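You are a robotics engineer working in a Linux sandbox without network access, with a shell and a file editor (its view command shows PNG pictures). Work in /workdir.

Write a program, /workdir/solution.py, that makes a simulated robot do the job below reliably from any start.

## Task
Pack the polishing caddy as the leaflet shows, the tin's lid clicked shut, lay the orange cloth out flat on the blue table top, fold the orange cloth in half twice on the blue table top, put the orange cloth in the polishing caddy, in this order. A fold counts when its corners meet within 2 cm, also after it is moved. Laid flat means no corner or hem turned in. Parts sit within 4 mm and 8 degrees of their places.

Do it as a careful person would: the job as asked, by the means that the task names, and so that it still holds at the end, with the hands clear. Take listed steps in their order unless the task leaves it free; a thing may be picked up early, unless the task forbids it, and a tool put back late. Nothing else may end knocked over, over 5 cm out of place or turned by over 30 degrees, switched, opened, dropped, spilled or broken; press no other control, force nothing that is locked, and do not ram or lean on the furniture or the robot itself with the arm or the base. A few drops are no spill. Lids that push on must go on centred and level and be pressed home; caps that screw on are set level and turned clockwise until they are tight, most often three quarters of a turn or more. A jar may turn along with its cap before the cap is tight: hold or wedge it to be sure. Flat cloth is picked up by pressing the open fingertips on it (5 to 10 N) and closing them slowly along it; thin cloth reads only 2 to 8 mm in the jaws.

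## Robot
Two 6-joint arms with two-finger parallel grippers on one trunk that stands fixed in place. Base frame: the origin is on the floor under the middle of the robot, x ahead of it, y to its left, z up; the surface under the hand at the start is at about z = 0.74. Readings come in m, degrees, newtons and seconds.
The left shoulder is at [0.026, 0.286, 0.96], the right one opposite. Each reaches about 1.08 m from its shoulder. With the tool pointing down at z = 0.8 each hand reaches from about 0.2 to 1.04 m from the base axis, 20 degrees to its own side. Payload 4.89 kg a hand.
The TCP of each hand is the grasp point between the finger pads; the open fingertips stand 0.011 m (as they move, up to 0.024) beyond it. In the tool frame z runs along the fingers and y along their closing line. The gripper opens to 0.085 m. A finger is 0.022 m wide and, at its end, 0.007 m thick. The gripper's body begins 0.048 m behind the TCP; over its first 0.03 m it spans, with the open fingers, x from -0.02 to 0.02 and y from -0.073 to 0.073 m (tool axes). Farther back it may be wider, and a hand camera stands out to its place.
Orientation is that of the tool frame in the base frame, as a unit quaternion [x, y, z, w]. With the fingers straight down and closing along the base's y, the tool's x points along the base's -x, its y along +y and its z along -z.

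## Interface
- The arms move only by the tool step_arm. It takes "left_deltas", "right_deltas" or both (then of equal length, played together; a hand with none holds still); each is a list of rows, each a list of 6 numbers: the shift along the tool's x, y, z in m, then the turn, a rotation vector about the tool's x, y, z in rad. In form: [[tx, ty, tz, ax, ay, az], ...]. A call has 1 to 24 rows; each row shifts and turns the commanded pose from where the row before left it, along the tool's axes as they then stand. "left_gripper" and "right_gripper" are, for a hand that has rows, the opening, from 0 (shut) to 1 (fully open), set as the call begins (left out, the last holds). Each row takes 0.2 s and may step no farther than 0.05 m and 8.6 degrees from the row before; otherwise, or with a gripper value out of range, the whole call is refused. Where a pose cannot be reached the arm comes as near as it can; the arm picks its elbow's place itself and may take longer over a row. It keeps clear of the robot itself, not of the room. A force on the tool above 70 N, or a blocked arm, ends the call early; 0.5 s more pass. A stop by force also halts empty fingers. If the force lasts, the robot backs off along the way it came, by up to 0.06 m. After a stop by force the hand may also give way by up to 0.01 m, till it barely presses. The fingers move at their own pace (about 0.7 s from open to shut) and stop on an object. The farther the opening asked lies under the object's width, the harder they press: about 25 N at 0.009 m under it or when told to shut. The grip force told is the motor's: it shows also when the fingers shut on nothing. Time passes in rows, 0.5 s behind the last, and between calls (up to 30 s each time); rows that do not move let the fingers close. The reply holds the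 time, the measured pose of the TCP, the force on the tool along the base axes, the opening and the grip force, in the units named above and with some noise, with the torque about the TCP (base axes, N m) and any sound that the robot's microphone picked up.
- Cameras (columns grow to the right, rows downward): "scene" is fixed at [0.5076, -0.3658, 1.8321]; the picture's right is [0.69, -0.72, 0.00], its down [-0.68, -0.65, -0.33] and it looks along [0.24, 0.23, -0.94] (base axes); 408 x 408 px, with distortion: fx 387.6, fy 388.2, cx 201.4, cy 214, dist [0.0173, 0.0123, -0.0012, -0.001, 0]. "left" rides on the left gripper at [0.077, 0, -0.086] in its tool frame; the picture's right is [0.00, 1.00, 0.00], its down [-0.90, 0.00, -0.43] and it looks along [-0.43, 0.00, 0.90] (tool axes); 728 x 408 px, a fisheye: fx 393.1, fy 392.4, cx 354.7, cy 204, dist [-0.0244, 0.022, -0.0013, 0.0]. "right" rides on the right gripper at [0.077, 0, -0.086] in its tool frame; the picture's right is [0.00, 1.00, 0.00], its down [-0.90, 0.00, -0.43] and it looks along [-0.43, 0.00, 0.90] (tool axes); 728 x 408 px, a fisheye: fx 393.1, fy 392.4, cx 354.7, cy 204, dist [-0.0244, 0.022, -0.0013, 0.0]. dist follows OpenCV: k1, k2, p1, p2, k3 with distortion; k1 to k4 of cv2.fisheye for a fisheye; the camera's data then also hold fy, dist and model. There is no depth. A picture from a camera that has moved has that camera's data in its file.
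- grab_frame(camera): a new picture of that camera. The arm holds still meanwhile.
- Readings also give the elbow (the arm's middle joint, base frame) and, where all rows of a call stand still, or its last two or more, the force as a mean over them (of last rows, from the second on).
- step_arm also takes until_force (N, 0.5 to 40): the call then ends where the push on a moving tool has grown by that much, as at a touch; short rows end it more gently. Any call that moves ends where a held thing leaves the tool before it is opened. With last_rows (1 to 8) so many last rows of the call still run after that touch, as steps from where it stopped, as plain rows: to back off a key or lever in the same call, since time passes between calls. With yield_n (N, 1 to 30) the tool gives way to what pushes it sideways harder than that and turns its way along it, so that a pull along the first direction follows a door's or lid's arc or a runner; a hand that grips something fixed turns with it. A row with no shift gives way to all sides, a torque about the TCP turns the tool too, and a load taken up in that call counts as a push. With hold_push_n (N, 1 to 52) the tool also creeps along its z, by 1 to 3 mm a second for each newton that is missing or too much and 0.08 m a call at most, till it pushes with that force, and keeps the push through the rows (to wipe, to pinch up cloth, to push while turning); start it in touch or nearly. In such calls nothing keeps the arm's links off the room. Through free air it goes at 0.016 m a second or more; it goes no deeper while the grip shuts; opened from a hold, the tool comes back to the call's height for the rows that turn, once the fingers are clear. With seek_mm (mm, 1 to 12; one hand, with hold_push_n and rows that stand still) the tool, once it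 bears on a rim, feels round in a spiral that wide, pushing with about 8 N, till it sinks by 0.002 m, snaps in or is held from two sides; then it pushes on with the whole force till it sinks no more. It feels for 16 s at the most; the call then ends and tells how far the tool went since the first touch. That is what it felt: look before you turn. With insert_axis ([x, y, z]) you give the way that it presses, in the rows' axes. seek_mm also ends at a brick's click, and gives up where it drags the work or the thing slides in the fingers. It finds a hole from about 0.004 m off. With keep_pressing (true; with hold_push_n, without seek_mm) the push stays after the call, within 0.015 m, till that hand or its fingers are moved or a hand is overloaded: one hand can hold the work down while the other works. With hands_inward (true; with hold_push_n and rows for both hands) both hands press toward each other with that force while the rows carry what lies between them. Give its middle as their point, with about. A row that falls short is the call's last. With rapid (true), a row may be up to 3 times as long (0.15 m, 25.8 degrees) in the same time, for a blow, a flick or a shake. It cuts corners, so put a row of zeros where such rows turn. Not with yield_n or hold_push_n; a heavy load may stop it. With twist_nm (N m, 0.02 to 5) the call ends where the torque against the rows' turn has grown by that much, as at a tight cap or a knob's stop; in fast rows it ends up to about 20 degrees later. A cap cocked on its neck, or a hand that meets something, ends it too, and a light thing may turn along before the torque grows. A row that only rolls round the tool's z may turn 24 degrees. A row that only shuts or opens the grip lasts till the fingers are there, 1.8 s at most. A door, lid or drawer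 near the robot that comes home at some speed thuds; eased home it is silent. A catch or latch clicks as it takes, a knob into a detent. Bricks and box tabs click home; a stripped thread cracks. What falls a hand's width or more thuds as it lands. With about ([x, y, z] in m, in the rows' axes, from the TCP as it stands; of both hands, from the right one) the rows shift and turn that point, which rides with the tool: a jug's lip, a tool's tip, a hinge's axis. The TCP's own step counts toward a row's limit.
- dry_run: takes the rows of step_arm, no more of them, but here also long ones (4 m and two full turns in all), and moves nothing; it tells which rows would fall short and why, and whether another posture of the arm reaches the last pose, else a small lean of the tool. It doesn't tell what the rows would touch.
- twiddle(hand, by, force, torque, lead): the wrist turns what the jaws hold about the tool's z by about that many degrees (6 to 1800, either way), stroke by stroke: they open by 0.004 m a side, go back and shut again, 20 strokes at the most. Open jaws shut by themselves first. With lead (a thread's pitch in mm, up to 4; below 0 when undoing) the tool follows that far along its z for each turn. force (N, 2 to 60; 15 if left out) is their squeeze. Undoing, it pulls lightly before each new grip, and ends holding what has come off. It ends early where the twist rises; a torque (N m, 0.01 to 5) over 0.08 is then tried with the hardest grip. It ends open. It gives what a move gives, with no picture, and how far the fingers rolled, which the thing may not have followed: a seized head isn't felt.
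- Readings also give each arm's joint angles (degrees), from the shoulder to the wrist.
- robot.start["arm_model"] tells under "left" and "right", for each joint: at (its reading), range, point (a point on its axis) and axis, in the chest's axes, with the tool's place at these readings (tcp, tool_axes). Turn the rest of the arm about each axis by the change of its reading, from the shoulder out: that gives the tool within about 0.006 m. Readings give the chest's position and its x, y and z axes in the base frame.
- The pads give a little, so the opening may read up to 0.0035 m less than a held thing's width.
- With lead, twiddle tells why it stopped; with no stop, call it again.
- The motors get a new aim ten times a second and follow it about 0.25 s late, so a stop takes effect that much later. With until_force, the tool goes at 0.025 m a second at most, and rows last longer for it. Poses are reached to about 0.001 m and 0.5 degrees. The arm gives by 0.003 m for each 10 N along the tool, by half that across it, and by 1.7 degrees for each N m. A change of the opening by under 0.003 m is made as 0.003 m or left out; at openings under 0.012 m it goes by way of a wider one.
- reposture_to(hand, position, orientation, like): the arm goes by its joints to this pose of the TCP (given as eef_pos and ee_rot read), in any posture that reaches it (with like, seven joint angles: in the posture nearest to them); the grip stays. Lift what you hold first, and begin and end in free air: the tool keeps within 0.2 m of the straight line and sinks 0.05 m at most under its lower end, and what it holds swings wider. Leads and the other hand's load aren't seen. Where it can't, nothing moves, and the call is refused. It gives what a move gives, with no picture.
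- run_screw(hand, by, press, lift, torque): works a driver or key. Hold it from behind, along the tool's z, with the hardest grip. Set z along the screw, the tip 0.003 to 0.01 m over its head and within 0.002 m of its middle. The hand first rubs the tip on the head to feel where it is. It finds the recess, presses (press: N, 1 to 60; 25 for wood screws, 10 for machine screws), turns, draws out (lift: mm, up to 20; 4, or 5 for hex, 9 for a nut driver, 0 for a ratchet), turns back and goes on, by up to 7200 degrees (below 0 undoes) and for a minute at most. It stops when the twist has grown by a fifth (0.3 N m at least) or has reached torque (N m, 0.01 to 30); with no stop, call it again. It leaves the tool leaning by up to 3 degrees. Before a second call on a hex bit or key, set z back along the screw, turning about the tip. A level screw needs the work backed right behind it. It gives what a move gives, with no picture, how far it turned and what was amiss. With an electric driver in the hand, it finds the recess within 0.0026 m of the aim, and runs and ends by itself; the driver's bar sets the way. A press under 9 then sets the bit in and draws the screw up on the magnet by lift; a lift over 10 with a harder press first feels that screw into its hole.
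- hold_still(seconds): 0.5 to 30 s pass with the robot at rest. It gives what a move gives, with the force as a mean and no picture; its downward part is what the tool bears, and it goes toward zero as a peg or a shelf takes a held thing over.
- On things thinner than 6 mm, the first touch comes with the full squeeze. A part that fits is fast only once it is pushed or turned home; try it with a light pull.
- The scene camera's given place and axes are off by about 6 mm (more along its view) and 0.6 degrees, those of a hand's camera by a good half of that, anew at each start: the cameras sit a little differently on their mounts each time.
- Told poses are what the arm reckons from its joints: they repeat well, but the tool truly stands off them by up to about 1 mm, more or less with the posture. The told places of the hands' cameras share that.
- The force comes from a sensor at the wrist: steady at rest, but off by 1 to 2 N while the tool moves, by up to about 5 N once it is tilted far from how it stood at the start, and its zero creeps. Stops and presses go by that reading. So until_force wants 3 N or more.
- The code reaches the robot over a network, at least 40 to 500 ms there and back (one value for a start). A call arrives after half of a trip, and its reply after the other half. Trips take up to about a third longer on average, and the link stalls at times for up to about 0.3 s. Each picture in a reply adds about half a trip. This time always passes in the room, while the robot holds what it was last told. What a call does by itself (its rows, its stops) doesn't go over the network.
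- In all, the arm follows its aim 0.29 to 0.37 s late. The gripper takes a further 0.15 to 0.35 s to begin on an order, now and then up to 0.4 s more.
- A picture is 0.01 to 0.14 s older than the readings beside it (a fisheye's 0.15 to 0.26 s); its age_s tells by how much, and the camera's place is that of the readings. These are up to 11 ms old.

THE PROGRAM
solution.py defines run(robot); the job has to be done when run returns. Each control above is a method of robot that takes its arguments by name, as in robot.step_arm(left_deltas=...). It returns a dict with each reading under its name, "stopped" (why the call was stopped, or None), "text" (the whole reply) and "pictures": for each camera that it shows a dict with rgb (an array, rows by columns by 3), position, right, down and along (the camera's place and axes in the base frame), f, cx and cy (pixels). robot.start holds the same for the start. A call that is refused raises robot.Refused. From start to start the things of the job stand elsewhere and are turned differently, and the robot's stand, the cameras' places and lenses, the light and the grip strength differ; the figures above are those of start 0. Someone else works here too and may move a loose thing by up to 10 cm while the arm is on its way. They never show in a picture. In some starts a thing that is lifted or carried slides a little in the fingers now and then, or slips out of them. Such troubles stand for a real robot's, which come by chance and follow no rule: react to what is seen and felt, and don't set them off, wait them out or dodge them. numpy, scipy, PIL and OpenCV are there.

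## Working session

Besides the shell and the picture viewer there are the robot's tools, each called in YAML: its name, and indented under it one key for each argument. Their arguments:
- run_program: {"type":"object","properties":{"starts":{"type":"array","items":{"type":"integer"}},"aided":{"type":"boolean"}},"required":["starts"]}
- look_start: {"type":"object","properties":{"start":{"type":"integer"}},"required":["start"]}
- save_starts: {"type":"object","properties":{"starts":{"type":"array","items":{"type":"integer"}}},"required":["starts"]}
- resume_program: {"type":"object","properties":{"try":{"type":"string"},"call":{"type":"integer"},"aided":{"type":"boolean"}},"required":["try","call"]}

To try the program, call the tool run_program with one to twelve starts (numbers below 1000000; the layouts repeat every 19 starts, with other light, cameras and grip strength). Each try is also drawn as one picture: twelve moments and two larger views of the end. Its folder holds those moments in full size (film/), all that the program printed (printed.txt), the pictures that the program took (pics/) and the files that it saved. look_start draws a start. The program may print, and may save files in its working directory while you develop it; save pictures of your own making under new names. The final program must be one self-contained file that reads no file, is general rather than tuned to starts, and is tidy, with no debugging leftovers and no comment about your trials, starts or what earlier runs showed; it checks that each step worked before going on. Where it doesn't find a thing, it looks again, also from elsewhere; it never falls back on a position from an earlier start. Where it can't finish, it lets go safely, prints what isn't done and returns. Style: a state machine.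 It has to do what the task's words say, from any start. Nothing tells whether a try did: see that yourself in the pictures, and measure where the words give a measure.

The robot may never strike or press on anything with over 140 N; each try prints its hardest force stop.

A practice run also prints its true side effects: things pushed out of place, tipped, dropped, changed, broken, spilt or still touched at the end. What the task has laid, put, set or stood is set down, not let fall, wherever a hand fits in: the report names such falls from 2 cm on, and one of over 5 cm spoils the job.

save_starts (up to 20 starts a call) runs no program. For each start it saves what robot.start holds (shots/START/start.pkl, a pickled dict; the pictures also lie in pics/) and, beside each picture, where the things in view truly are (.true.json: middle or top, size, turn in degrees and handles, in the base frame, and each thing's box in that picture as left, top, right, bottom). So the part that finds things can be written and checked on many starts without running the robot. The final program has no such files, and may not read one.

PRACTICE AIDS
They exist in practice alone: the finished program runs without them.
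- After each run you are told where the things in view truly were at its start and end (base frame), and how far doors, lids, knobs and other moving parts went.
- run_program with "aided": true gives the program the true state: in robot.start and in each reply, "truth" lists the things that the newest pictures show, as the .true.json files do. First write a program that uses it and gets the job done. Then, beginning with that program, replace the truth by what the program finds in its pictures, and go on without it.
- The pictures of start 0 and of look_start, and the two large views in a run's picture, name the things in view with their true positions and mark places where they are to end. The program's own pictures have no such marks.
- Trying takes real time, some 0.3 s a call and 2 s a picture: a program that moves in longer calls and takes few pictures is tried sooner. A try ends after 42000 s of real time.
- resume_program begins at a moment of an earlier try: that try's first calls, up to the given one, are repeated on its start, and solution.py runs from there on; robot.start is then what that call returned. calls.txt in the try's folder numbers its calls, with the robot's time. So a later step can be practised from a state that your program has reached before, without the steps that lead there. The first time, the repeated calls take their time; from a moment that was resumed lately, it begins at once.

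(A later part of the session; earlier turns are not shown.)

```bash
cd /workdir; cat src/motion.py; cat src/pack.py; cat src/cloth0.py
```

```text
"""Packs the polishing caddy, lays the cloth flat, folds it twice and lays it in the caddy's tray."""
from collections import namedtuple

import cv2
import numpy as np
from scipy.optimize import least_squares
from scipy.spatial.transform import Rotation

X, Y, Z = np.eye(3)
HANDS = ("left", "right")
TABLE = 0.74                      # height of the table top
FULL = 0.085                      # widest opening of the jaws
TIP = 0.0245                      # how far the shut fingertips stand beyond the TCP
DOWN = np.diag([-1.0, 1.0, -1.0])


class Trouble(Exception):
    """A step did not work out."""


# ---------------------------------------------------------------- geometry
# A pose is [x, y, z, yaw, lean_x, lean_y]: the TCP, the roll about the fingers and how many
# degrees the fingers lean from straight down toward the base's x and y.

def norm(v):
    return np.linalg.norm(v, axis=-1)


def unit(v):
    return np.asarray(v, float) / norm(v)


def at(v, z):
    return np.array([v[0], v[1], z], float)


def flat(v):
    return at(v, 0.0)


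def heading(v):
    return np.degrees(np.arctan2(v[1], v[0]))


def toward(angle):
    return np.array([np.cos(np.radians(angle)), np.sin(np.radians(angle)), 0.0])


def wrap(angle, period=360.0):
    return (angle + period / 2) % period - period / 2


def spin(degrees):
    return cv2.Rodrigues(np.radians(np.asarray(degrees, float)))[0]


def turn(angle):
    return spin(Z * angle)


def tip_reach(opening):
    """How far the fingertips stand beyond the TCP at this opening."""
    return TIP - 0.057 * (0.9956 - np.sqrt(1 - (opening / 0.114 - 0.094) ** 2))


def axes(pose):
    return spin([pose[5], -pose[4], 0.0]) @ turn(pose[3]) @ DOWN


def pose_at(point, yaw=0.0, lean=(0.0, 0.0), back=0.0):
    """The pose whose TCP stands `back` behind the point."""
    pose = np.array([*point, yaw, lean[0], lean[1]], float)
    pose[:3] -= axes(pose)[:, 2] * back
    return pose


def pose_of(point, frame, near_yaw, back=0.0):
    """As pose_at, for tool axes given as a matrix."""
    side = np.hypot(*frame[:2, 2])
    lean = frame[:2, 2] * np.degrees(np.arctan2(side, -frame[2, 2])) / max(side, 1e-9)
    yaw = heading((spin([-lean[1], lean[0], 0.0]) @ frame @ DOWN)[:, 0])
    return pose_at(point, near_yaw + wrap(yaw - near_yaw), lean, back)


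def shifted(pose, by):
    return np.r_[pose[:3] + by, pose[3:]]


def box_points(xs, ys, zs):
    return np.stack(np.meshgrid(xs, ys, zs), -1).reshape(-1, 3)


def hand_points(opening):
    """Points on the outside of the fingers, the gripper, its camera and the wrist, in tool axes."""
    half, tip = opening / 2, tip_reach(opening)
    side = np.vstack([box_points([-0.011, 0, 0.011], [half, half + 0.008], [tip, tip - 0.018]),
                      box_points([-0.014, 0.014], [half, half + 0.02], [tip - 0.038]),
                      box_points([-0.02, 0, 0.02], [0.02, 0.035, 0.05 + half / 2], [-0.04, -0.07])])
    ring = np.array([toward(a) for a in range(0, 360, 30)])
    return np.vstack([side, side * [1, -1, 1],
                      box_points([0.058, 0.077, 0.096], [-0.018, 0.018], [-0.068, -0.1]),
                      box_points([-0.06], [-0.025, 0.025], [-0.08, -0.13]),
                      *[ring * r - Z * z for r, z in ((0.04, 0.078), (0.045, 0.13), (0.06, 0.19), (0.065, 0.26))]])


def clearance(points, posts):
    """Least gap between points and upright posts, given as rows of x, y, radius and top."""
    if not len(posts):
        return 1.0
    beside = norm(points[:, None, :2] - posts[:, :2]) - posts[:, 2]
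    return np.maximum(beside, points[:, None, 2] - posts[:, 3]).min()


# ---------------------------------------------------------------- the arms

class Reach:
    """Tells from the arm's model whether it can take a pose."""

    def __init__(self, start, hand):
        model = start["arm_model"][hand]
        p, normal = np.array(model["point"]), np.array(model["axis"][1])
        span = lambda a, b: norm((a - b) - normal * ((a - b) @ normal))
        self.base = p[0] + start["chest position"]
        self.offset = (p[5] - p[0]) @ normal
        self.length = span(p[3], p[1]) + span(p[4], p[3])
        self.link = span(at(p[6], p[5][2]), p[5])
        self.hand = p[5][2] - model["tcp"][2]

    def spare(self, pose):
        """Length that the arm has to spare at this pose; below zero if the wrist cannot roll so far."""
        x, _, z = axes(pose).T
        wrist = pose[:3] - self.hand * z - self.base
        plane = heading(wrist) - np.degrees(np.arcsin(np.clip(self.offset / np.hypot(*wrist[:2]), -1, 1)))
        out = toward(plane)
        u = unit([-z[2], z @ out])
        back = -u[0] * out - u[1] * Z
        roll = np.degrees(np.arctan2(np.cross(x, back) @ z, back @ x))
        roll = pose[3] - plane + wrap(roll - pose[3] + plane)
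        stretch = np.hypot(*(np.array([wrist @ out, wrist[2]]) - self.link * u))
        return min(self.length - stretch, (170 - abs(roll)) * 0.002, (np.hypot(*wrist[:2]) - 0.22))


class Arms:
    """Moves the hands through poses in the base frame and keeps the newest readings."""

    def __init__(self, robot):
        self.robot, self.last = robot, robot.start
        self.reach = {h: Reach(robot.start, h) for h in HANDS}
        self.aim = {h: np.zeros(6) for h in HANDS}
        self.aim = {h: self.measured(h) for h in HANDS}
        self.adrift = set()       # hands whose aim is only estimated, after a stop or a push

    def measured(self, hand):
        frame = Rotation.from_quat(self.last[hand + "_ee_rot"]).as_matrix()
        return pose_of(self.last[hand + "_eef_pos"], frame, self.aim[hand][3])

    def force(self, hand):
        return np.array(self.last[hand + "_ft_force"])

    def width(self, hand):
        return self.last[hand + "_width"]

    def path(self, waypoints, step, angle):
        now = {h: self.aim[h] for h in waypoints[0]}
        path = {h: [] for h in now}
        for goal in waypoints:
            count = max(max(norm((goal[h] - now[h])[:3]) / step, norm((goal[h] - now[h])[3:]) / angle) for h in now)
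            for h in now:
                path[h] += list(np.linspace(now[h], goal[h], max(1, int(np.ceil(count - 1e-6))) + 1)[1:])
            now = goal
        return path

    def rows(self, hand, poses):
        return [[*map(float, axes(a).T @ (b - a)[:3]), *map(float, Rotation.from_matrix(axes(a).T @ axes(b)).as_rotvec())]
                for a, b in zip([self.aim[hand]] + poses, poses)]

    def move(self, *waypoints, step=0.048, angle=8.0, grip=None, **options):
        """Goes through waypoints ({hand: pose}). Returns False if the robot stopped it on the way."""
        path = self.path(waypoints, step, angle)
        for first in range(0, len(next(iter(path.values()))), 24):
            part = {h: poses[first:first + 24] for h, poses in path.items()}
            orders = {h + "_deltas": self.rows(h, poses) for h, poses in part.items()}
            if grip is not None:
                orders.update({h + "_gripper": float(np.clip(grip / FULL, 0, 1)) for h in part})
            self.last = self.robot.step_arm(**orders, **options)
            short = "out of reach" in self.last["text"]
            for h, poses in part.items():
                self.keep_track(h, poses[-1], short or self.last["stopped"] or "seek_mm" in options, "hold_push_n" in options)
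            if short:
                raise Trouble("an arm could not reach a pose")
            if self.last["stopped"]:
                return False
        return True

    def keep_track(self, hand, goal, cut_short, pushed):
        """Works out where the hand is commanded to be: a stop or a push leaves that off the goal."""
        self.aim[hand] = goal
        seen, give = self.measured(hand), 0.0003 * self.force(hand)
        loaded = norm(self.force(hand)) > 3
        if cut_short:
            turned = norm((seen - goal)[3:]) > 1.5
            self.aim[hand] = shifted(seen if turned else np.r_[seen[:3], goal[3:]], -give * loaded)
            self.adrift.add(hand)
        elif pushed:
            along = axes(seen)[:, 2]
            self.aim[hand] = shifted(goal, along * (((seen - goal)[:3] - give) @ along))
            self.adrift.add(hand)

    def settle(self, hands):
        """Waits in free air till the hands are at rest and takes their aim from where they stand."""
        if self.adrift & set(hands):
            self.stay(hands, 2)
            for h in self.adrift & set(hands):
                self.aim[h] = np.r_[self.measured(h)[:3], self.aim[h][3:]]
            self.adrift -= set(hands)

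    def go(self, *waypoints, **options):
        """A move through free air, which nothing should stop."""
        if not self.move(*waypoints, **options):
            raise Trouble(self.last["stopped"])

    def stay(self, hands, rows=1, **options):
        return self.move(*[{h: self.aim[h] for h in hands}] * rows, **options)

    def nudge(self, hands, by, **options):
        return self.move({h: shifted(self.aim[h], by) for h in hands}, **options)


# ---------------------------------------------------------------- the things

# width, height: of the part; grip: height of the fingertips over its foot; well: where it goes along the row
Part = namedtuple("Part", "width height grip well")
PARTS = {"wax tin": Part(0.054, 0.034, 0.020, -0.070),
         "wax tin lid": Part(0.056, 0.013, 0.002, -0.070),
         "polish bottle": Part(0.038, 0.096, 0.034, -0.010),
         "tire shine bottle": Part(0.032, 0.086, 0.029, 0.041),
         "glass cleaner bottle": Part(0.026, 0.076, 0.028, 0.0865)}
TIN, LID = list(PARTS)[:2]
WELL_ROW = 0.1055                 # the caddy's own y of its wells
FLOOR, BLOCK, RIM = TABLE + 0.004, TABLE + 0.020, TABLE + 0.030
PARK = {"left": pose_at([0.42, 0.58, 1.0]), "right": pose_at([0.50, -0.45, 1.0])}
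OTHER = {"left": "right", "right": "left"}


def on_caddy(caddy, points):
    """From the caddy's own x and y, and a height, to the base frame. caddy is [x, y, yaw]."""
    return np.asarray(points, float) @ turn(caddy[2]).T + flat(caddy)


def seat(caddy, name):
    return on_caddy(caddy, [PARTS[name].well, WELL_ROW, FLOOR + (0.023 if name == LID else 0.0)])


def outline(corners, gap=0.012):
    return np.vstack([np.linspace(a, b, int(norm(b - a) / gap) + 2) for a, b in zip(corners, np.roll(corners, -1, 0))])


def rectangle(x0, x1, y0, y1, z):
    return np.array([[x0, y0, z], [x1, y0, z], [x1, y1, z], [x0, y1, z]])


def as_posts(points, radius):
    return np.insert(np.reshape(points, (-1, 3)), 2, radius, axis=1)


def holding(name, foot, yaw, tilt):
    """The hand's pose on a part that stands at foot; tilt leans the fingers about their closing line."""
    part, sine = PARTS[name], np.sin(np.radians(tilt))
    pad = min(0.018, (part.height - part.grip) / 2)
    tips = foot + Z * (part.grip + 0.011 * abs(sine)) + toward(yaw) * pad * sine
    return pose_at(tips, yaw, toward(yaw)[:2] * tilt, tip_reach(part.width))


def wide(name):
    return min(FULL, PARTS[name].width + 0.026)


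def slanted(tip, bearing, tilt, yaw):
    """The shut fingertips at tip, pointing along bearing and tilted that far from straight down."""
    return pose_at(tip, yaw, toward(bearing)[:2] * tilt, TIP)


def tip_of(pose):
    return pose[:3] + axes(pose)[:, 2] * TIP


def upper_side(pose):
    """The way from the lower finger to the upper one."""
    line = axes(pose)[:, 1]
    return line * np.sign(line[2])


def parted(pose, opening):
    """The pose at which the lower fingertip, at this opening, stands where it does in the shut pose."""
    return shifted(pose, upper_side(pose) * opening / 2 + axes(pose)[:, 2] * (TIP - tip_reach(opening)))


def page_turn(start, end, side, skew, V, count=24):
    """Poses that carry a clamped end of the strip over, from fingertips at start to fingertips at end."""
    bearing, poses = side * V['bearing'] + skew, []
    yaw = bearing + 90
    for t in np.linspace(0, 1, count + 1):
        tilt = V['tilt0'] + (180 - V['tilt1'] - V['tilt0']) * t
        frame = spin(toward(skew + 90) * 180 * t) @ axes(slanted(start, bearing, tilt, bearing + 90))
        s = 0.25 * (1 - np.cos(np.pi * t)) + 0.5 * t
        poses.append(pose_of(start + (end - start) * s + Z * V['H'] * max(np.sin(np.pi * t), 0) ** 0.8, frame, yaw, TIP))
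        yaw = poses[-1][3]
    return poses
```

```bash
cd /workdir; cat dev/e12.py; cat dev/hook.py
```

```text
SIDE = 0.316
class Job:
    def __init__(s,robot,V):
        s.robot=robot; s.arms=Arms(robot); s.V=V; s.edge=robot.T['blue table top_top']['top'][0]-0.40
        s.lane=max(0.13,0.56-s.edge); s.y1=0.04
    def cl(s,tag,cam=None):
        if cam: s.robot.tag=tag; s.robot.grab_frame(camera=cam)
        c=s.robot.T['orange cloth']; C=np.array(c['own_corners'])
        log(tag,'own',c['own_corners'],'open',c['lies_open'],'top',c['top_z'],'out',[p[:2] for p in c['corners']],'gap',int(1000*max(norm(a-b) for a in C for b in C)))
        return C,np.array(c['corners'])
    def clear(s):
        A=s.arms; P=sorted([np.array(s.robot.T[n]['centre']) for n in PARTS if n in s.robot.T],key=lambda p:-p[1]); W=[]; lim=s.lane+0.40
        for p in P:
            if p[0]>s.edge+0.46 or p[1]>lim or A.reach['left'].spare(pose_at(at(p-Y*0.05,0.88)))<0.005: continue
            a=pose_at(at(p-Y*0.05,TABLE+0.006),90,back=TIP); b=shifted(a,Y*(lim+0.02-p[1])); b[0]=min(b[0],0.85)
            W+=[shifted(a,Z*0.11),a,b,shifted(b,Z*0.11)]
        for i in range(0,len(W),4): A.move(*[{'left':w} for w in W[i:i+4]],grip=0.018)
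        A.move({'left':pose_at([s.edge+0.2,s.lane-0.1,1.02]),'right':pose_at([s.edge+0.15,-0.25,1.0])},grip=FULL)
    def pinch(s,sites,opening,force,roll=0.0):
        """sites: hand -> (middle, closing direction, yaw)"""
        A=s.arms; hands=list(sites)
        P={h:pose_at(at(p,TABLE+0.001),near+wrap(heading(n)-90-near,180),n[:2]*roll,tip_reach(opening)) for h,(p,n,near) in sites.items()}
        A.go(*[{h:shifted(p,Z*dz) for h,p in P.items()} for dz in(0.07,0.02,0.004)],grip=opening)
        A.stay(hands,4,hold_push_n=force)
        A.nudge(hands,Z*(TIP-tip_reach(opening))/2,grip=0); A.stay(hands,2)
        held={h:(at(tip_of(A.measured(h)),TABLE+0.002),P[h][3]) for h in hands}
        A.nudge(hands,Z*0.03,step=0.015); A.settle(hands)
        middle=np.mean([p for p,_ in held.values()],0)
        return middle,lambda c,angle=0,lean=(0,0):{h:pose_at(c+turn(angle)@flat(p-middle),yaw+angle,lean,TIP) for h,(p,yaw) in held.items()}
    def release(s,back,away):
        A=s.arms; line={h:axes(A.aim[h])[:,1]*np.sign(axes(A.aim[h])[:,1]@back) for h in HANDS}
        A.go(*[{h:shifted(A.aim[h],line[h]*0.015*min(1,k/3)) for h in HANDS} for k in range(1,6)],grip=0.03)
        A.go({h:shifted(A.aim[h],-back*away+Z*0.02) for h in HANDS},{h:shifted(A.aim[h],-back*(away+0.01)+Z*0.08) for h in HANDS},step=0.015)
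    def spread(s):
        A=s.arms; C,O=s.cl('heap','left'); a,d=C[0],C[3]; u=unit(flat(d-a)); v=unit(flat(C[1]-a))
        mid,hold=s.pinch({'right':(a+u*0.015+v*0.012,v,0),'left':(d-u*0.015+v*0.012,v,0)},0.04,6,0.6)
        angle=90-heading(u); L=0.276; xe=max(s.edge+0.03,0.45)+0.032; y0=0.08
        hang=np.array([xe+L+0.03,y0,TABLE+L+0.03]); c1=at(mid+v*0.07-X*0.08*(s.edge>0.43),TABLE+0.27)
        A.go(hold(c1,angle*0.15),*[hold(c1+(hang-c1)*t,angle*(0.15+0.85*t),(28*t,0)) for t in np.linspace(0,1,13)[1:]],step=0.03)
        A.go(*[hold(np.array([xe+0.03*h/L+h*h/L,y0,TABLE+0.008+h]),angle,(28,0)) for h in np.linspace(L,0,18)],step=0.035)
        s.release(X,0.03)
        A.go({'left':pose_at([xe+0.10,y0+0.03,1.10],0,(-5,0)),'right':pose_at([xe+0.06,y0-0.30,1.0],60)},grip=FULL)
        s.cl('flat','right')
        return s.cl('flat','left')
    def fold1(s,C):
        A=s.arms; V=s.V; e=unit(flat(C[2]+C[3]-C[0]-C[1])); n=np.cross(e,Z); w=0.05
        mid,hold=s.pinch({'right':((C[0]+C[1])/2+e*0.015+n*V['dr'],n,90),'left':((C[2]+C[3])/2-e*0.015+n*V['dl'],n,90)},w,8)
        L=0.156-w/2; A.go(hold(mid+Z*(L+0.04)),step=0.025); s.cl('up1')
        x0=max(s.edge+0.03,0.40); end=np.array([x0+0.16,s.y1-0.05*(V['lay']>35)+L+0.008,TABLE]); a=-heading(e); drag=0.04; h0=0.012
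        A.go(hold(end-Y*(L+drag+0.02)+Z*(L+0.035),a,(0,-10)),step=0.025); A.stay(HANDS,2)
        A.go(hold(end-Y*(L+drag)+Z*(L+0.004),a,(0,-10)),*[hold(end-Y*(drag*(h/L)**3+h*h/L)+Z*(h0+h*(1-h0/L)),a,(0,-(V['lay']+(10-V['lay'])*h/L))) for h in np.linspace(L,0,14)[1:]],step=0.025)
        s.release(-Y,0.01)
        A.go({'right':pose_at([x0,s.y1-0.14,0.92],60,(0,10)),'left':pose_at([x0+0.17,s.y1+0.16,0.95],45)},grip=FULL)
        A.go({'right':pose_at([x0,s.y1-0.17,0.90],130,(0,45)),'left':pose_at([x0+0.16,s.y1+0.06,1.02],80)})
        return s.cl('fold1','left')
    def press(s,pose,opening,force):
        A=s.arms; A.go(*[{'left':shifted(pose,Z*dz)} for dz in(0.06,0.02,0.012)],grip=opening); A.stay(['left'],2)
        zero=A.force('left')[2]
        A.move({'left':shifted(pose,-Z*0.004)},until_force=3,step=0.004)
        A.stay(['left'],2,hold_push_n=max(1,force+zero))
        return max(1,force+zero)
    def pull(s,O):
        A=s.arms; V=s.V; N,F=ends(O); e=unit(flat(F.sum(0)-N.sum(0))); a=-heading(e); p=N.mean(0)+e*V['at']
        push=s.press(pose_at(at(p,TABLE+0.003),-a,back=tip_reach(FULL)),FULL,V['f1'])
        goal=shifted(A.aim['left'],X*(s.edge-V['over']+V['at']-p[0])+Y*(s.lane+0.078-p[1])); goal[3]+=a
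        A.go({'left':goal},{'left':goal},step=0.012,hold_push_n=push); A.nudge(['left'],Z*0.06,step=0.02)
        A.go({'left':pose_at([s.edge+0.15,s.lane+0.09,1.02],80),'right':pose_at([s.edge+0.03,s.lane-0.17,0.90],150,(0,50))}); A.settle(['left'])
        C,O2=s.cl('slid','left'); N2,F2=ends(O2)
        return F2-(F-N)@turn(heading(F2.sum(0)-N2.sum(0))+a).T,F2
    def clamp(s,poses,opening,drop):
        A=s.arms; hands=list(poses); ahead={h:unit(flat(axes(p)[:,2])) for h,p in poses.items()}
        low={h:shifted(parted(p,opening),-Z*drop) for h,p in poses.items()}
        A.go({h:shifted(low[h],-ahead[h]*0.05+Z*0.12) for h in hands},{h:shifted(low[h],-ahead[h]*0.045) for h in hands},grip=opening)
        s.cl('pre','right')
        A.go(low,step=0.012)
        A.go({h:parted(p,opening) for h,p in poses.items()},step=0.008); s.cl('raised','right')
        for w in(0.042,0.026,0.013,0.0):
            A.go({h:parted(p,max(w,0.003)) for h,p in poses.items()},grip=w)
        A.stay(hands,2)
    def fold2(s,N,F):
        A=s.arms; V=s.V; e=unit(flat(F.sum(0)-N.sum(0))); n=np.cross(Z,e); skew=heading(e); paths={}
        for k,(h,side) in enumerate((('right',1),('left',-1))):
            depth=V['depth']*np.sin(np.radians(V['tilt0']))
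            start=np.array([s.edge-0.0175,N[k][1]+side*depth,TABLE-0.003]); off=start-N[k]
            end=at(F[k]-e*(off@e-V['ex'])+n*(off@n+V['ey']*(k==0)),TABLE+V['zend']); log('hem',h,off)
            paths[h]=page_turn(start,end,side,skew*0,V)
        s.clamp({h:p[0] for h,p in paths.items()},0.058,0.022); s.cl('shut2','right')
        A.go(*[{h:paths[h][i] for h in HANDS} for i in range(1,25)],angle=8.5); s.cl('over2','right')
        A.go(*[{h:shifted(parted(paths[h][-1],0.018),0) for h in HANDS}]*2,grip=0.018); s.cl('open2')
        out={h:-unit(flat(axes(A.aim[h])[:,2])) for h in HANDS}
        A.go({h:shifted(A.aim[h],out[h]*(V['depth']+0.02)) for h in HANDS},step=0.012); s.cl('out2')
        A.go({h:shifted(A.aim[h],out[h]*0.02+Z*0.09) for h in HANDS})
        c=F.mean(0)-e*0.08
        A.go({'left':pose_at(at(c+Y*0.1,0.93),120,(0,-20)),'right':pose_at([s.edge+0.2,s.lane-0.12,0.86],0,(0,55))},{'left':pose_at(at(c+[0.02,-0.02,0],0.95),45),'right':pose_at([s.edge+0.1,s.lane-0.14,0.86],0,(0,55))},grip=FULL)
        return s.cl('fold2','left')
    def swing(s,C,O):
        A=s.arms; V=s.V; k=flat(C.mean(0)); c=flat(O.mean(0)); out=unit(k-c); w0=heading(out); angle=wrap(V['omega']-w0)
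        rho=V['rho']; opening=V['two']; p=k-out*(rho+opening/2); pivot=k-out*0.15; yaw=w0+90
        push=s.press(pose_at(at(p,TABLE+0.005),yaw,back=tip_reach(opening)),opening,V['f2']); P=A.aim['left']; s.cl('pressed')
        k1=pivot+turn(angle)@(k-pivot); by=X*(s.edge-V['over3']-k1[0])
        W=[np.r_[at(pivot+turn(angle*t)@(p-pivot)+by*t**3,P[2]),yaw+angle*t,0,0] for t in np.linspace(0,1,V['rows']+1)[1:]]
        A.go(*[{'left':w} for w in W],{'left':W[-1]},angle=8.5,hold_push_n=push); A.nudge(['left'],Z*0.06,step=0.02)
        A.go({'left':pose_at([s.edge+0.07,k1[1]+0.06,0.97],-20)},grip=FULL); A.settle(['left'])
        return s.cl('twisted','left')
    def carry(s,C,O):
        A=s.arms; V=s.V; k=C.mean(0); c=O.mean(0); d=unit(flat(c-k)); b=84; hang=15; tilt=V['tilt3']; h0=0.022
        A.go({'left':PARK['left']})
        p=np.array([s.edge-0.0175,k[1]+V['depth3'],TABLE-0.003]); k=at(k,TABLE); L=float((k+d*0.222-p)@d); ax=np.cross(Z,d); c=k+d*0.111; drag=0.015
        def hold(q,a,bend,t): return {'right':pose_of(q,turn(a)@spin(ax*bend)@axes(slanted(p,b,t,b+F)),a+b+F,TIP)}
        def plan(Fs):
            nonlocal F
            s.robot.grab_frame(camera='scene'); K=s.robot.T['polishing caddy']; caddy=np.array([*K['centre'][:2],K['yaw']]); tc=on_caddy(caddy,[0,-0.038,FLOOR])
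            posts=[[*seat(caddy,n)[:2],q.width/2,FLOOR+q.height] for n,q in PARTS.items()]; Lf=s.robot.T.get('caddy leaflet')
            if Lf: posts=np.vstack([posts]+[as_posts(outline(rectangle(-.21,.21,-dd,dd,z),0.03)@turn(Lf['yaw']).T+flat(Lf['centre']),0.01) for dd,z in((.09,.80),(.06,.89),(.03,1.0))])
            posts=np.array(posts); best=None
            for F in Fs:
              for j in range(4):
               for t0,t1 in((55,40),(40,25),(40,12)):
                a=wrap(caddy[2]+45+90*j-heading(d)+70)-70; m=turn(a)@d; end=tc-turn(a)@flat(c-p)
                W=[hold(end+m*(drag*(h/L)**3+h*h/L)+Z*(h0+h*(1-h0/L)),a,hang*h/L,t1+(t0-t1)*h/L) for h in np.linspace(L,0,16)]; W=[{'right':shifted(W[0]['right'],Z*0.035)}]+W
                sp=min(A.reach['right'].spare(w['right']) for w in W); gap=min(clearance(hand_points(0.02)@axes(w['right']).T+w['right'][:3],posts) for w in W)
                cost=abs(a+45)+1000*(sp<0.012)+500*(gap<0.008)+5*(40-t1)+20*(F>0)+0.5/max(min(sp,0.1),0.005)
                if best is None or cost<best[0]: best=(cost,a,F,t0,t1,sp,gap,W)
            log('option',*best[:-1]); F=best[2]
            return best[1],best[3],best[-1],caddy,tc
        F=0; plan((-90,90)); P=slanted(p,b,tilt,b+F)
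        if F>0: A.go({'right':slanted(p-Y*0.12+Z*0.12+X*0.03,b,tilt,b+F)})
        s.clamp({'right':P},0.062,0.024); s.cl('shut3','right')
        A.go(*[hold(p+d*L*0.7*t*t+Z*(L+0.06)*t,0,hang*t,tilt+(55-tilt)*t) for t in np.linspace(0,1,10)[1:]]); s.cl('up3')
        a,t0,W,caddy,tc=plan((F,)); top=at(tip_of(A.aim['right']),TABLE+L+0.13); q1=at(tip_of(W[0]['right']),TABLE+L+0.13); mid=(top+q1)/2; mid[0]=min(mid[0],0.68); q0=q1+unit(flat(mid-q1))*0.03
        A.go(*[hold((1-t)**2*top+2*t*(1-t)*mid+t*t*q0,a*t,hang,55+(t0-55)*t-25*np.sin(np.pi*t)*(abs(a)>100)) for t in np.linspace(0,1,12)])
        A.go(W[0]); A.stay(['right'],2); s.cl('hang3')
        A.go(*W[1:],step=0.025); s.cl('over3')
        A.go(*[{'right':parted(A.aim['right'],0.022)}]*2,grip=0.022); s.cl('open3'); u=unit(flat(axes(A.aim['right'])[:,2]))
        A.go({'right':shifted(A.aim['right'],-u*0.03+Z*0.012)},step=0.01); A.go({"right":pose_at(A.aim["right"][:3]+Z*0.08,A.aim["right"][3],A.aim["right"][4:]*0.6)},step=0.02)
        yw=np.clip(A.aim['right'][3],-60,90)
        A.go({'right':pose_at(at(tc,0.97)-toward(yw)*0.02,yw)},grip=FULL)
        C,O=s.cl('end','right'); log('tray',[np.round(turn(-caddy[2])@(o-tc),3).tolist() for o in O])
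def ends(O):
    O=O[np.argsort(O[:,0])]*[1,1,0]; return O[:2][np.argsort(O[:2,1])],O[2:][np.argsort(O[2:,1])]
def variant(k):
    return dict(dr=(-0.005,-0.005,-0.002)[k%3],dl=(-0.005,-0.001,0.002,-0.001)[k%4],lay=(30,45)[k//6],f1=4,at=(0.15,0.12)[k%2],over=(0.024,0.028)[k%2],bearing=84,tilt0=(55,68)[k//2%2],tilt1=57,H=(0.10,0.07)[k//3%2],depth=0.022,ex=-0.003,ey=0.003,zend=0.016,
        omega=(-160,-175,-145)[k%3],rho=0.052,two=(0.0,FULL)[k//2%2],f2=(3,5)[k%2],rows=(18,23)[k//6],over3=0.032,tilt3=(55,66)[k//3%2],depth3=0.014,tilt4=40)
def run(robot):
    spy=Spy(robot); k=KEYS.get(round(float(robot.start['pictures']['scene']['position'].sum()),4),0); V=variant(k); log(k,V)
    try:
        J=Job(spy,V); J.clear(); C,O=J.spread()
        if norm(C[1]-C[2])<0.27 or norm(C[0]-C[2])<0.39: return
        C,O=J.fold1(C); C,O=J.fold2(*J.pull(O))
        if max(norm(a-c) for a in C for c in C)>0.08: return
        J.carry(*J.swing(C,O))
    except Exception: log(traceback.format_exc()[-900:])
def _go(self,*w,**o):
    if not self.move(*w,**o): log('STOP'); self.move(w[-1],**o)
Arms.go=_go

import pickle, traceback, time
_f=open('log.txt','w')
def log(*a):
    print(*[np.round(x,4).tolist() if isinstance(x,np.ndarray) else (round(float(x),4) if isinstance(x,float) else x) for x in a],file=_f,flush=True)
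def things(r):
    return {x['name']+('_top' if 'top' in x else ''):x for x in (r.get('truth') or [])}
class Spy:
    def __init__(s,robot): s.r=robot; s.start=robot.start; s.Refused=robot.Refused; s.n=0; s.last=robot.start; s.T=things(robot.start); s.calls=0; s.tag=None
    def who(s):
        import sys; f=sys._getframe(2); n=[]
        while f and len(n)<2:
            if f.f_code.co_name not in('move','go','stay','nudge','settle','look','<lambda>','<listcomp>','<dictcomp>'): n.append(f.f_code.co_name)
            f=f.f_back
        return n[1]+'.'+n[0]
    def step_arm(s,**k):
        L=s.last=s.r.step_arm(**k); s.calls+=1; s.T.update(things(L))
        hs=[h for h in HANDS if h+'_deltas' in k]
        notes=[l[:230] for l in L['text'].split('\n') if not l.startswith(('left_','right_','clock','chest','stops so')) and 'joints allow' not in l]
        log(f'#{s.calls} t{L["clock"]}',s.who(),len(k[hs[0]+'_deltas']),{a:(round(v,2) if isinstance(v,float) else v) for a,v in k.items() if 'deltas' not in a and 'axis' not in a},*[f"{h[0]} {L[h+'_eef_pos']} F{L[h+'_ft_force']} w{L[h+'_width']}" for h in hs],*notes)
        return L
    def dry_run(s,**k): s.calls+=1; return s.r.dry_run(**k)
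    def hold_still(s,**k): s.calls+=1; return s.r.hold_still(**k)
    def grab_frame(s,camera):
        r=s.r.grab_frame(camera=camera); s.calls+=1; s.T.update(things(r)); tag=s.tag or s.who().split('.')[1]; s.tag=None
        d=dict(r['pictures'][camera]); d['truth']=things(r); d['all']=dict(s.T); d['reading']={k:v for k,v in s.last.items() if k not in('pictures','truth','text','arm_model')}
        name=f'p{s.n:02d}_{tag}_{camera[0]}'; cv2.imwrite(name+'.png',np.asarray(d.pop('rgb'))[...,::-1]); pickle.dump(d,open(name+'.pkl','wb')); s.n+=1
        log(f'#{s.calls} pic',name)
        return r
```

```bash
cd /workdir; cat dev/p1.py; cat dev/cam.py dev/data.py; cat an4.py mk.py; cat tmp/t3.py
```

```text
class Job:
    def __init__(s,robot,V):
        s.robot=robot; s.arms=Arms(robot); s.V=V; s.parts={}; s.packed=[]
    def look(s,cam): return s.robot.grab_frame(camera=cam)
    def truth(s):
        T=s.robot.T; K=T['polishing caddy']; s.caddy=np.array([*K['centre'][:2],K['yaw']])
        for n in PARTS: s.parts[n]=np.array(T[n]['centre'])-Z*PARTS[n].height/2
        s.edge=T['blue table top_top']['top'][0]-0.39; s.cloth=np.array(T['orange cloth']['corners'])
        L=T.get('caddy leaflet'); s.leaf=np.zeros((0,4))
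        if L: s.leaf=np.vstack([as_posts(outline(rectangle(-.21,.21,-d,d,z),0.03)@turn(L['yaw']).T+flat(L['centre']),0.01) for d,z in((.09,.80),(.06,.89),(.03,1.0))])
    def survey(s):
        s.arms.go({h:at_ for h,at_ in(('left',pose_at([0.56,0.28,1.02])),('right',pose_at([0.56,-0.33,1.02])))})
        for h in HANDS: s.look(h)
        for a in(1,-1):
            s.arms.go({'left':pose_at([0.60,0.28-0.07*a,1.02],80*a),'right':pose_at([0.60,-0.33-0.07*a,1.02],80*a)})
            for h in HANDS: s.look(h)
        s.look('scene'); s.truth()
    def posts(s,but=()):
        rows=[[*s.parts[n][:2],PARTS[n].width/2,s.parts[n][2]+PARTS[n].height] for n in s.parts if n not in but]
        tray=outline(on_caddy(s.caddy,rectangle(-0.1075,0.1075,-0.138,0.0685,RIM)),0.006)
        block=outline(on_caddy(s.caddy,rectangle(-0.105,0.105,0.075,0.135,BLOCK-0.002)))
        cloth=outline(s.cloth*[1,1,0]+Z*(TABLE+0.006))
        return np.vstack([rows,as_posts(tray,0.002),as_posts(block,0.005),as_posts(cloth,0.003),s.leaf])
    def best_yaw(s,h,name,foot,tilt,opening,rise,near):
        posts=s.posts((name,TIN) if name==LID and foot[2]>BLOCK else (name,)); posts=posts[norm(posts[:,:2]-foot[:2])<0.3]
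        hull=hand_points(opening); best=(np.inf,None)
        for yaw in range(-195,226,15):
            P=holding(name,foot,yaw,tilt)
            if min(s.arms.reach[h].spare(P),s.arms.reach[h].spare(shifted(P,Z*rise)))<0.012: continue
            pts=hull@axes(P).T+P[:3]; gap=clearance(pts,posts)
            if gap<0.002: continue
            cost=abs(yaw-near)/90+0.02/min(gap,0.03)+max(0,-P[4])/10
            if cost<best[0]: best=(cost,yaw)
        return best
    def plan(s,h,name,foot,goal):
        best=(np.inf,)
        for tilt in(0,10,-10,20,-20,30,-30):
            if abs(tilt)>s.V['tilt'] and h=='right' and foot[1]>0.1 and s.moved!=name: continue
            c,yaw=s.best_yaw(h,name,foot,tilt,wide(name),0.11,10)
            if yaw is None: continue
            c2,yaw2=s.best_yaw(h,name,goal,tilt,PARTS[name].width+0.012,0.09,yaw*0.5)
            if c+c2+abs(tilt)/6<best[0]: best=(c+c2+abs(tilt)/6,tilt,yaw,yaw2)
        return best
    def spot(s,name):
        posts=s.posts((name,)); r=PARTS[name].width/2; C=[]
        for p in box_points(np.arange(s.edge+0.06,s.edge+0.36,0.03),np.arange(-0.3,0.36,0.03),[TABLE]):
            if cv2.pointPolygonTest(s.cloth[:,:2].astype(np.float32),tuple(p[:2]),False)>0 or norm(p[:2]-s.caddy[:2])<0.15: continue
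            gap=clearance(p[None],posts)-r
            if gap<0.02 or min(s.arms.reach[h].spare(holding(name,p+Z*0.11,0,0)) for h in HANDS)<0.02: continue
            C.append((norm(p-s.parts[name])+norm(p-seat(s.caddy,name))+0.01/min(gap,0.06),p))
        for c,p in sorted(C,key=lambda c:c[0])[:12]:
            if s.plan('right',name,p,seat(s.caddy,name))[0]<20:
                pl=s.plan('left',name,s.parts[name],p)
                if pl[0]<30: return p,pl
        raise Trouble('no spot')
    def travel(s,h,goal,name=None,grip=None):
        A=s.arms; o=OTHER[h]; start=A.aim[h]; posts=s.posts((name,)); hull=hand_points(A.width(h) if grip is None else max(grip,A.width(h)))
        if name: hull=np.vstack([hull,s.load])
        best=(np.inf,)
        for z in np.arange(0.80,1.02,0.02):
          for via in(0,0.1):
            a,b=start.copy(),goal.copy(); a[2]=max(a[2],z); b[2]=max(b[2],z); m=shifted((a+b)/2,-X*via)
            line=np.vstack([np.linspace(a,m,int(norm((a-m)[:3])/0.02)+2),np.linspace(m,b,int(norm((b-m)[:3])/0.02)+2)])
            gap=min(clearance(hull@axes(p).T+p[:3],posts) for p in line); sp=min(A.reach[h].spare(p) for p in line[::2])
            cost=z+via+10*max(0,0.015-gap)*10+100*max(0,0.005-sp)
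            if cost<best[0]: best=(cost,a,m,b,gap,sp)
          if best[0]<z+0.02: break
        log('travel',h,best[1][2],best[3][2],best[4],best[5])
        W=[w for w in(best[1],best[2],best[3],goal)]; W=[w for w,p in zip(W,[start]+W) if norm(w-p)>1e-4] or [goal]
        if norm(A.aim[o]-PARK[o])>0.01:
            up=A.aim[o].copy(); up[2]=max(up[2],0.93)
            if norm((A.aim[o]-goal)[:3])<0.55 or up[2]>A.aim[o][2]: A.go({o:(up+PARK[o]*0.15)/1.15},{o:PARK[o]},grip=FULL)
            else: A.go({o:PARK[o],h:W.pop(0)})
        if W: A.go(*[{h:w} for w in W],grip=grip)
    def pick(s,h,name,goal,pl):
        A=s.arms; part=PARTS[name]
        for _ in range(3):
            c,tilt,yaw,yaw2=pl; foot=s.parts[name]; log('pick',h,name,foot,pl)
            s.travel(h,shifted(holding(name,foot,yaw,tilt),Z*0.10),grip=wide(name))
            s.look(h); s.truth()
            if norm(foot-s.parts[name])<0.008: break
            log('MOVED',name); pl=s.plan(h,name,s.parts[name],goal)
            if pl[0]>50: return False
        P=holding(name,s.parts[name],yaw,tilt)
        A.go({h:shifted(P,Z*(part.height-part.grip+0.006))},step=0.03)
        A.go({h:P},until_force=6)
        A.stay([h],1,grip=part.width-0.012)
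        if abs(A.width(h)-part.width)>0.007: raise Trouble('missed')
        ring=np.array([toward(a) for a in range(0,360,45)])*part.width/2
        s.load=(ring+s.parts[name]-P[:3])@axes(P); s.tilt=tilt
        return True
    def set_down(s,h,name,foot,yaw):
        A=s.arms; P=holding(name,foot,yaw,s.tilt)
        s.travel(h,shifted(P,Z*0.04),name); s.look(h)
        A.go({h:shifted(P,Z*0.008)},step=0.02); A.move({h:shifted(P,-Z*0.012)},until_force=4,step=0.004)
        s.let_go(h,name); s.look(h); s.truth(); log('set',name,s.parts[name]-foot,s.robot.T[name].get('tilt'))
    def let_go(s,h,name):
        A=s.arms; A.stay([h],1,grip=PARTS[name].width+0.012); A.nudge([h],Z*(PARTS[name].height-PARTS[name].grip+0.035),step=0.025)
    def insert(s,name):
        A=s.arms; h='right'
        for _ in range(3):
            foot=seat(s.caddy,name); c,yaw=s.best_yaw(h,name,foot,s.tilt,PARTS[name].width+0.012,0.09,A.aim[h][3]*0.5); log('insert',name,c,yaw)
            s.travel(h,shifted(holding(name,foot,yaw,s.tilt),Z*0.06),name); s.look(h); s.truth()
            if norm(foot-seat(s.caddy,name))<0.008: break
            log('MOVED caddy')
        off=s.V['err']*toward(np.random.default_rng(int(foot[0]*1e4)).uniform(0,360))
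        foot=seat(s.caddy,name); P=holding(name,foot+off,yaw,s.tilt); log('inhand',name,s.parts[name]-(A.aim[h]-holding(name,np.zeros(3),yaw,s.tilt))[:3],s.robot.T[name].get('tilt'),'off',off)
        A.go({h:shifted(P,Z*(0.017 if name==LID else 0.022))},step=0.02); A.move({h:shifted(P,-Z*0.008)},until_force=4,step=0.004)
        high=lambda:A.measured(h)[2]-P[2]; log('high',high()); down=(axes(P).T@-Z).tolist()
        if high()>0.008:
            A.stay([h],2,hold_push_n=10,seek_mm=5,insert_axis=down); log('high',high(),(A.measured(h)-P)[:2])
        if name==LID:
            if s.V['press']=='hold':
                A.stay([h],6,hold_push_n=48,insert_axis=down); log('high',high())
                A.nudge([h],Z*0.012); s.let_go(h,name)
            else:
                s.let_go(h,name); s.look(h); s.truth(); log('lid',s.parts[name]-foot,s.robot.T[name].get('tilt'))
                Q=pose_at(foot+Z*0.013,yaw,toward(yaw)[:2]*min(abs(s.tilt),10)*np.sign(s.tilt),TIP)
                A.go({h:shifted(Q,Z*0.03)},grip=0); A.go({h:shifted(Q,Z*0.012)}); A.move({h:shifted(Q,-Z*0.01)},until_force=4,step=0.004)
                A.stay([h],6,hold_push_n=48); A.nudge([h],Z*0.06,grip=FULL)
        else: s.let_go(h,name)
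        s.look(h); s.truth(); log('RESULT',name,s.parts[name]-seat(s.caddy,name),s.robot.T[name].get('tilt'),s.caddy)
    def pack(s,name):
        s.moved=None
        for _ in range(4):
            goal=seat(s.caddy,name); pl=s.plan('right',name,s.parts[name],goal)
            if pl[0]<20:
                if s.pick('right',name,goal,pl): s.insert(name); return
            else:
                p,pl=s.spot(name)
                if s.pick('left',name,p,pl): s.set_down('left',name,p,pl[3]); s.moved=name
def run(robot):
    spy=Spy(robot); k=KEYS.get(round(float(robot.start['pictures']['scene']['position'].sum()),4),0)
    V=dict(tilt=(30,0,20)[k%3],press=('hold','tips')[k%2],err=(0,0.002,0.001,0.003)[k%4]); log(k,V)
    try:
        J=Job(spy,V); J.survey()
        for n in PARTS: J.pack(n)
        J.travel('right',pose_at(at(J.caddy,0.98)-X*0.05),grip=FULL); J.look('right'); J.look('scene')
    except Exception: log(traceback.format_exc()[-900:])
import numpy as np, cv2
from scipy.spatial.transform import Rotation
class View:
    """A picture with its camera: maps between the base frame and pixels."""
    def __init__(self, picture, mount=np.zeros(6)):
        self.picture, self.rgb = picture, np.asarray(picture["rgb"])
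        told = np.column_stack([picture[k] for k in ("right", "down", "along")])
        told = Rotation.from_matrix(told).as_matrix()
        self.origin = np.array(picture["position"]) + told @ mount[:3]
        self.axes = told @ Rotation.from_rotvec(mount[3:]).as_matrix()
        self.focal = np.array([picture["f"], picture.get("fy", picture["f"])])
        self.centre = np.array([picture["cx"], picture["cy"]])
        self.dist = np.array(picture.get("dist", np.zeros(4)), float)
        self.fisheye = picture.get("model") == "fisheye"
    def bend(self, angle):
        return angle * np.polyval([*self.dist[3::-1], 1.0], angle ** 2)
    def pixels(self, points):
        p = (np.asarray(points, float) - self.origin) @ self.axes
        r = np.hypot(p[..., 0], p[..., 1]) + 1e-12
        if self.fisheye:
            return self.centre + self.focal * p[..., :2] * (self.bend(np.minimum(np.arctan2(r, p[..., 2]), 1.5)) / r)[..., None]
        k1, k2, p1, p2, k3 = self.dist
        x, y = np.moveaxis(np.clip(p[..., :2] / np.maximum(p[..., 2:], 1e-6), -1.5, 1.5), -1, 0)
        s = x * x + y * y; g = 1 + s * (k1 + s * (k2 + s * k3))
        return self.centre + self.focal * np.stack([x * g + 2 * p1 * x * y + p2 * (s + 2 * x * x), y * g + p1 * (s + 2 * y * y) + 2 * p2 * x * y], -1)
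    def rays(self, pixels):
        q = (np.asarray(pixels, float) - self.centre) / self.focal
        r = np.hypot(q[..., 0], q[..., 1]) + 1e-12
        angle = r.copy()
        for _ in range(8):
            angle = angle + r - self.bend(angle)
        return np.concatenate([q * (np.sin(angle) / r)[..., None], np.cos(angle)[..., None]], -1) @ self.axes.T
    def on_plane(self, pixels, z):
        d = self.rays(pixels)
        return self.origin + d * ((z - self.origin[2]) / np.minimum(d[..., 2], -1e-6))[..., None]
    def sample(self, image, points, outside=0):
        p = self.pixels(points).astype(np.float32)
        return cv2.remap(image, p[..., 0], p[..., 1], cv2.INTER_LINEAR, borderValue=outside)
import sys,glob,pickle,numpy as np,cv2
def load(f):
    f=f[:-4]+'.pkl'; d=pickle.load(open(f,'rb'))
    if 'rgb' not in d: d['rgb']=cv2.imread(f[:-4]+'.png')[...,::-1].copy()
    return d
import sys,glob,re,ast,numpy as np
for f in sorted(glob.glob(f'runs/{sys.argv[1]}_start*/log.txt'),key=lambda f:int(re.search(r'start(\d+)',f)[1])):
    s=re.search(r'start(\d+)',f)[1]
    if sys.argv[2]!='all' and s not in sys.argv[2].split(','): continue
    L=open(f).read().split('\n'); print('#',s,L[0].replace(' ',''))
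    for l in L:
        m=re.match(r'(\w+) own (\[\[.*?\]\]) open (\S+) top (\S+) out (\[\[.*?\]\]) gap (\d+)',l)
        if m and m[1] in sys.argv[3:]:
            C=np.array(ast.literal_eval(m[2]))*1000-[0,0,740]; O=np.array(ast.literal_eval(m[5]))*1000
            print('  %-8s'%m[1],' '.join('%d,%d,%d'%tuple(np.round(c)) for c in C),'| out',' '.join('%d,%d'%tuple(np.round(o)) for o in O),'h',round(float(m[4])*1000-740),'gap',m[6])
import sys,pickle
S=[int(x) for x in sys.argv[1].split(',')]
K={round(float(pickle.load(open(f'shots/{s}/start.pkl','rb'))['pictures']['scene']['position'].sum()),4):i for i,s in enumerate(S)}
assert len(K)==len(S)
open('solution.py','w').write(''.join(open(f).read() for f in sys.argv[2:])+f'\nKEYS={K}\n')
import sys; sys.path.insert(0,'/workdir/dev')
from fake import *
np.set_printoptions(suppress=True)
for i,n in enumerate(map(int,sys.argv[1].split(','))):
    f=Fake(n); g={}; exec(open('/workdir/solution.py').read(),g); op=g['Arms'].path; seen=set()
    def path(s,w,*a):
        P=op(s,w,*a); fr=sys._getframe(2)
        while fr.f_code.co_name in('go','stay','nudge','move'): fr=fr.f_back
        for h,ps in P.items():
            v=np.array([s.reach[h].spare(p) for p in ps]); i=v.argmin(); wr=np.array([p[:3]-g['axes'](p)[:,2]*0.26 for p in ps]); j=wr[:,0].argmin()
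            if v[i]<0.012: print('  tight',h,fr.f_code.co_name,fr.f_lineno,ps[i].round(2),v[i].round(3))
            if wr[j,0]<0.26 and abs(wr[j,1])<0.3: print('  trunk',h,fr.f_code.co_name,fr.f_lineno,ps[j].round(2),wr[j].round(2))
        return P
    g['Arms'].path=path; oc=g['Job'].cl
    def cl(s,tag,cam=None):
        e,l,V=s.edge,s.lane,s.V; R=lambda x0,x1,y0,y1:g['rectangle'](x0,x1,y0,y1,0.742)
        if tag=='flat': x=max(e+.03,.45); C=R(x,x+.315,-.08,.24); return C,C
        if tag in('fold1','slid'): x,y=(max(e+.03,.4),.04) if tag=='fold1' else (e-.025,l); O=R(x,x+.32,y,y+.155); return O[[0,0,1,1]],O
        if tag=='fold2': O=R(e+.14,e+.295,l,l+.155); return O[[1]*4],O
        if tag=='twisted': O=(R(0,.155,0,.155))@g['turn'](V['omega']+135).T+[e-.03,l+.08,0]; return O[[0]*4],O
        return oc(s,tag,cam)
    g['Job'].cl=cl; g['run'](f); L=open('log.txt').read().split('\n'); print(n,round(f.t),[l for l in L if l.startswith(('option',))],L[-5:] if 'Error' in ''.join(L) or 'Trace' in ''.join(L) else '')
```

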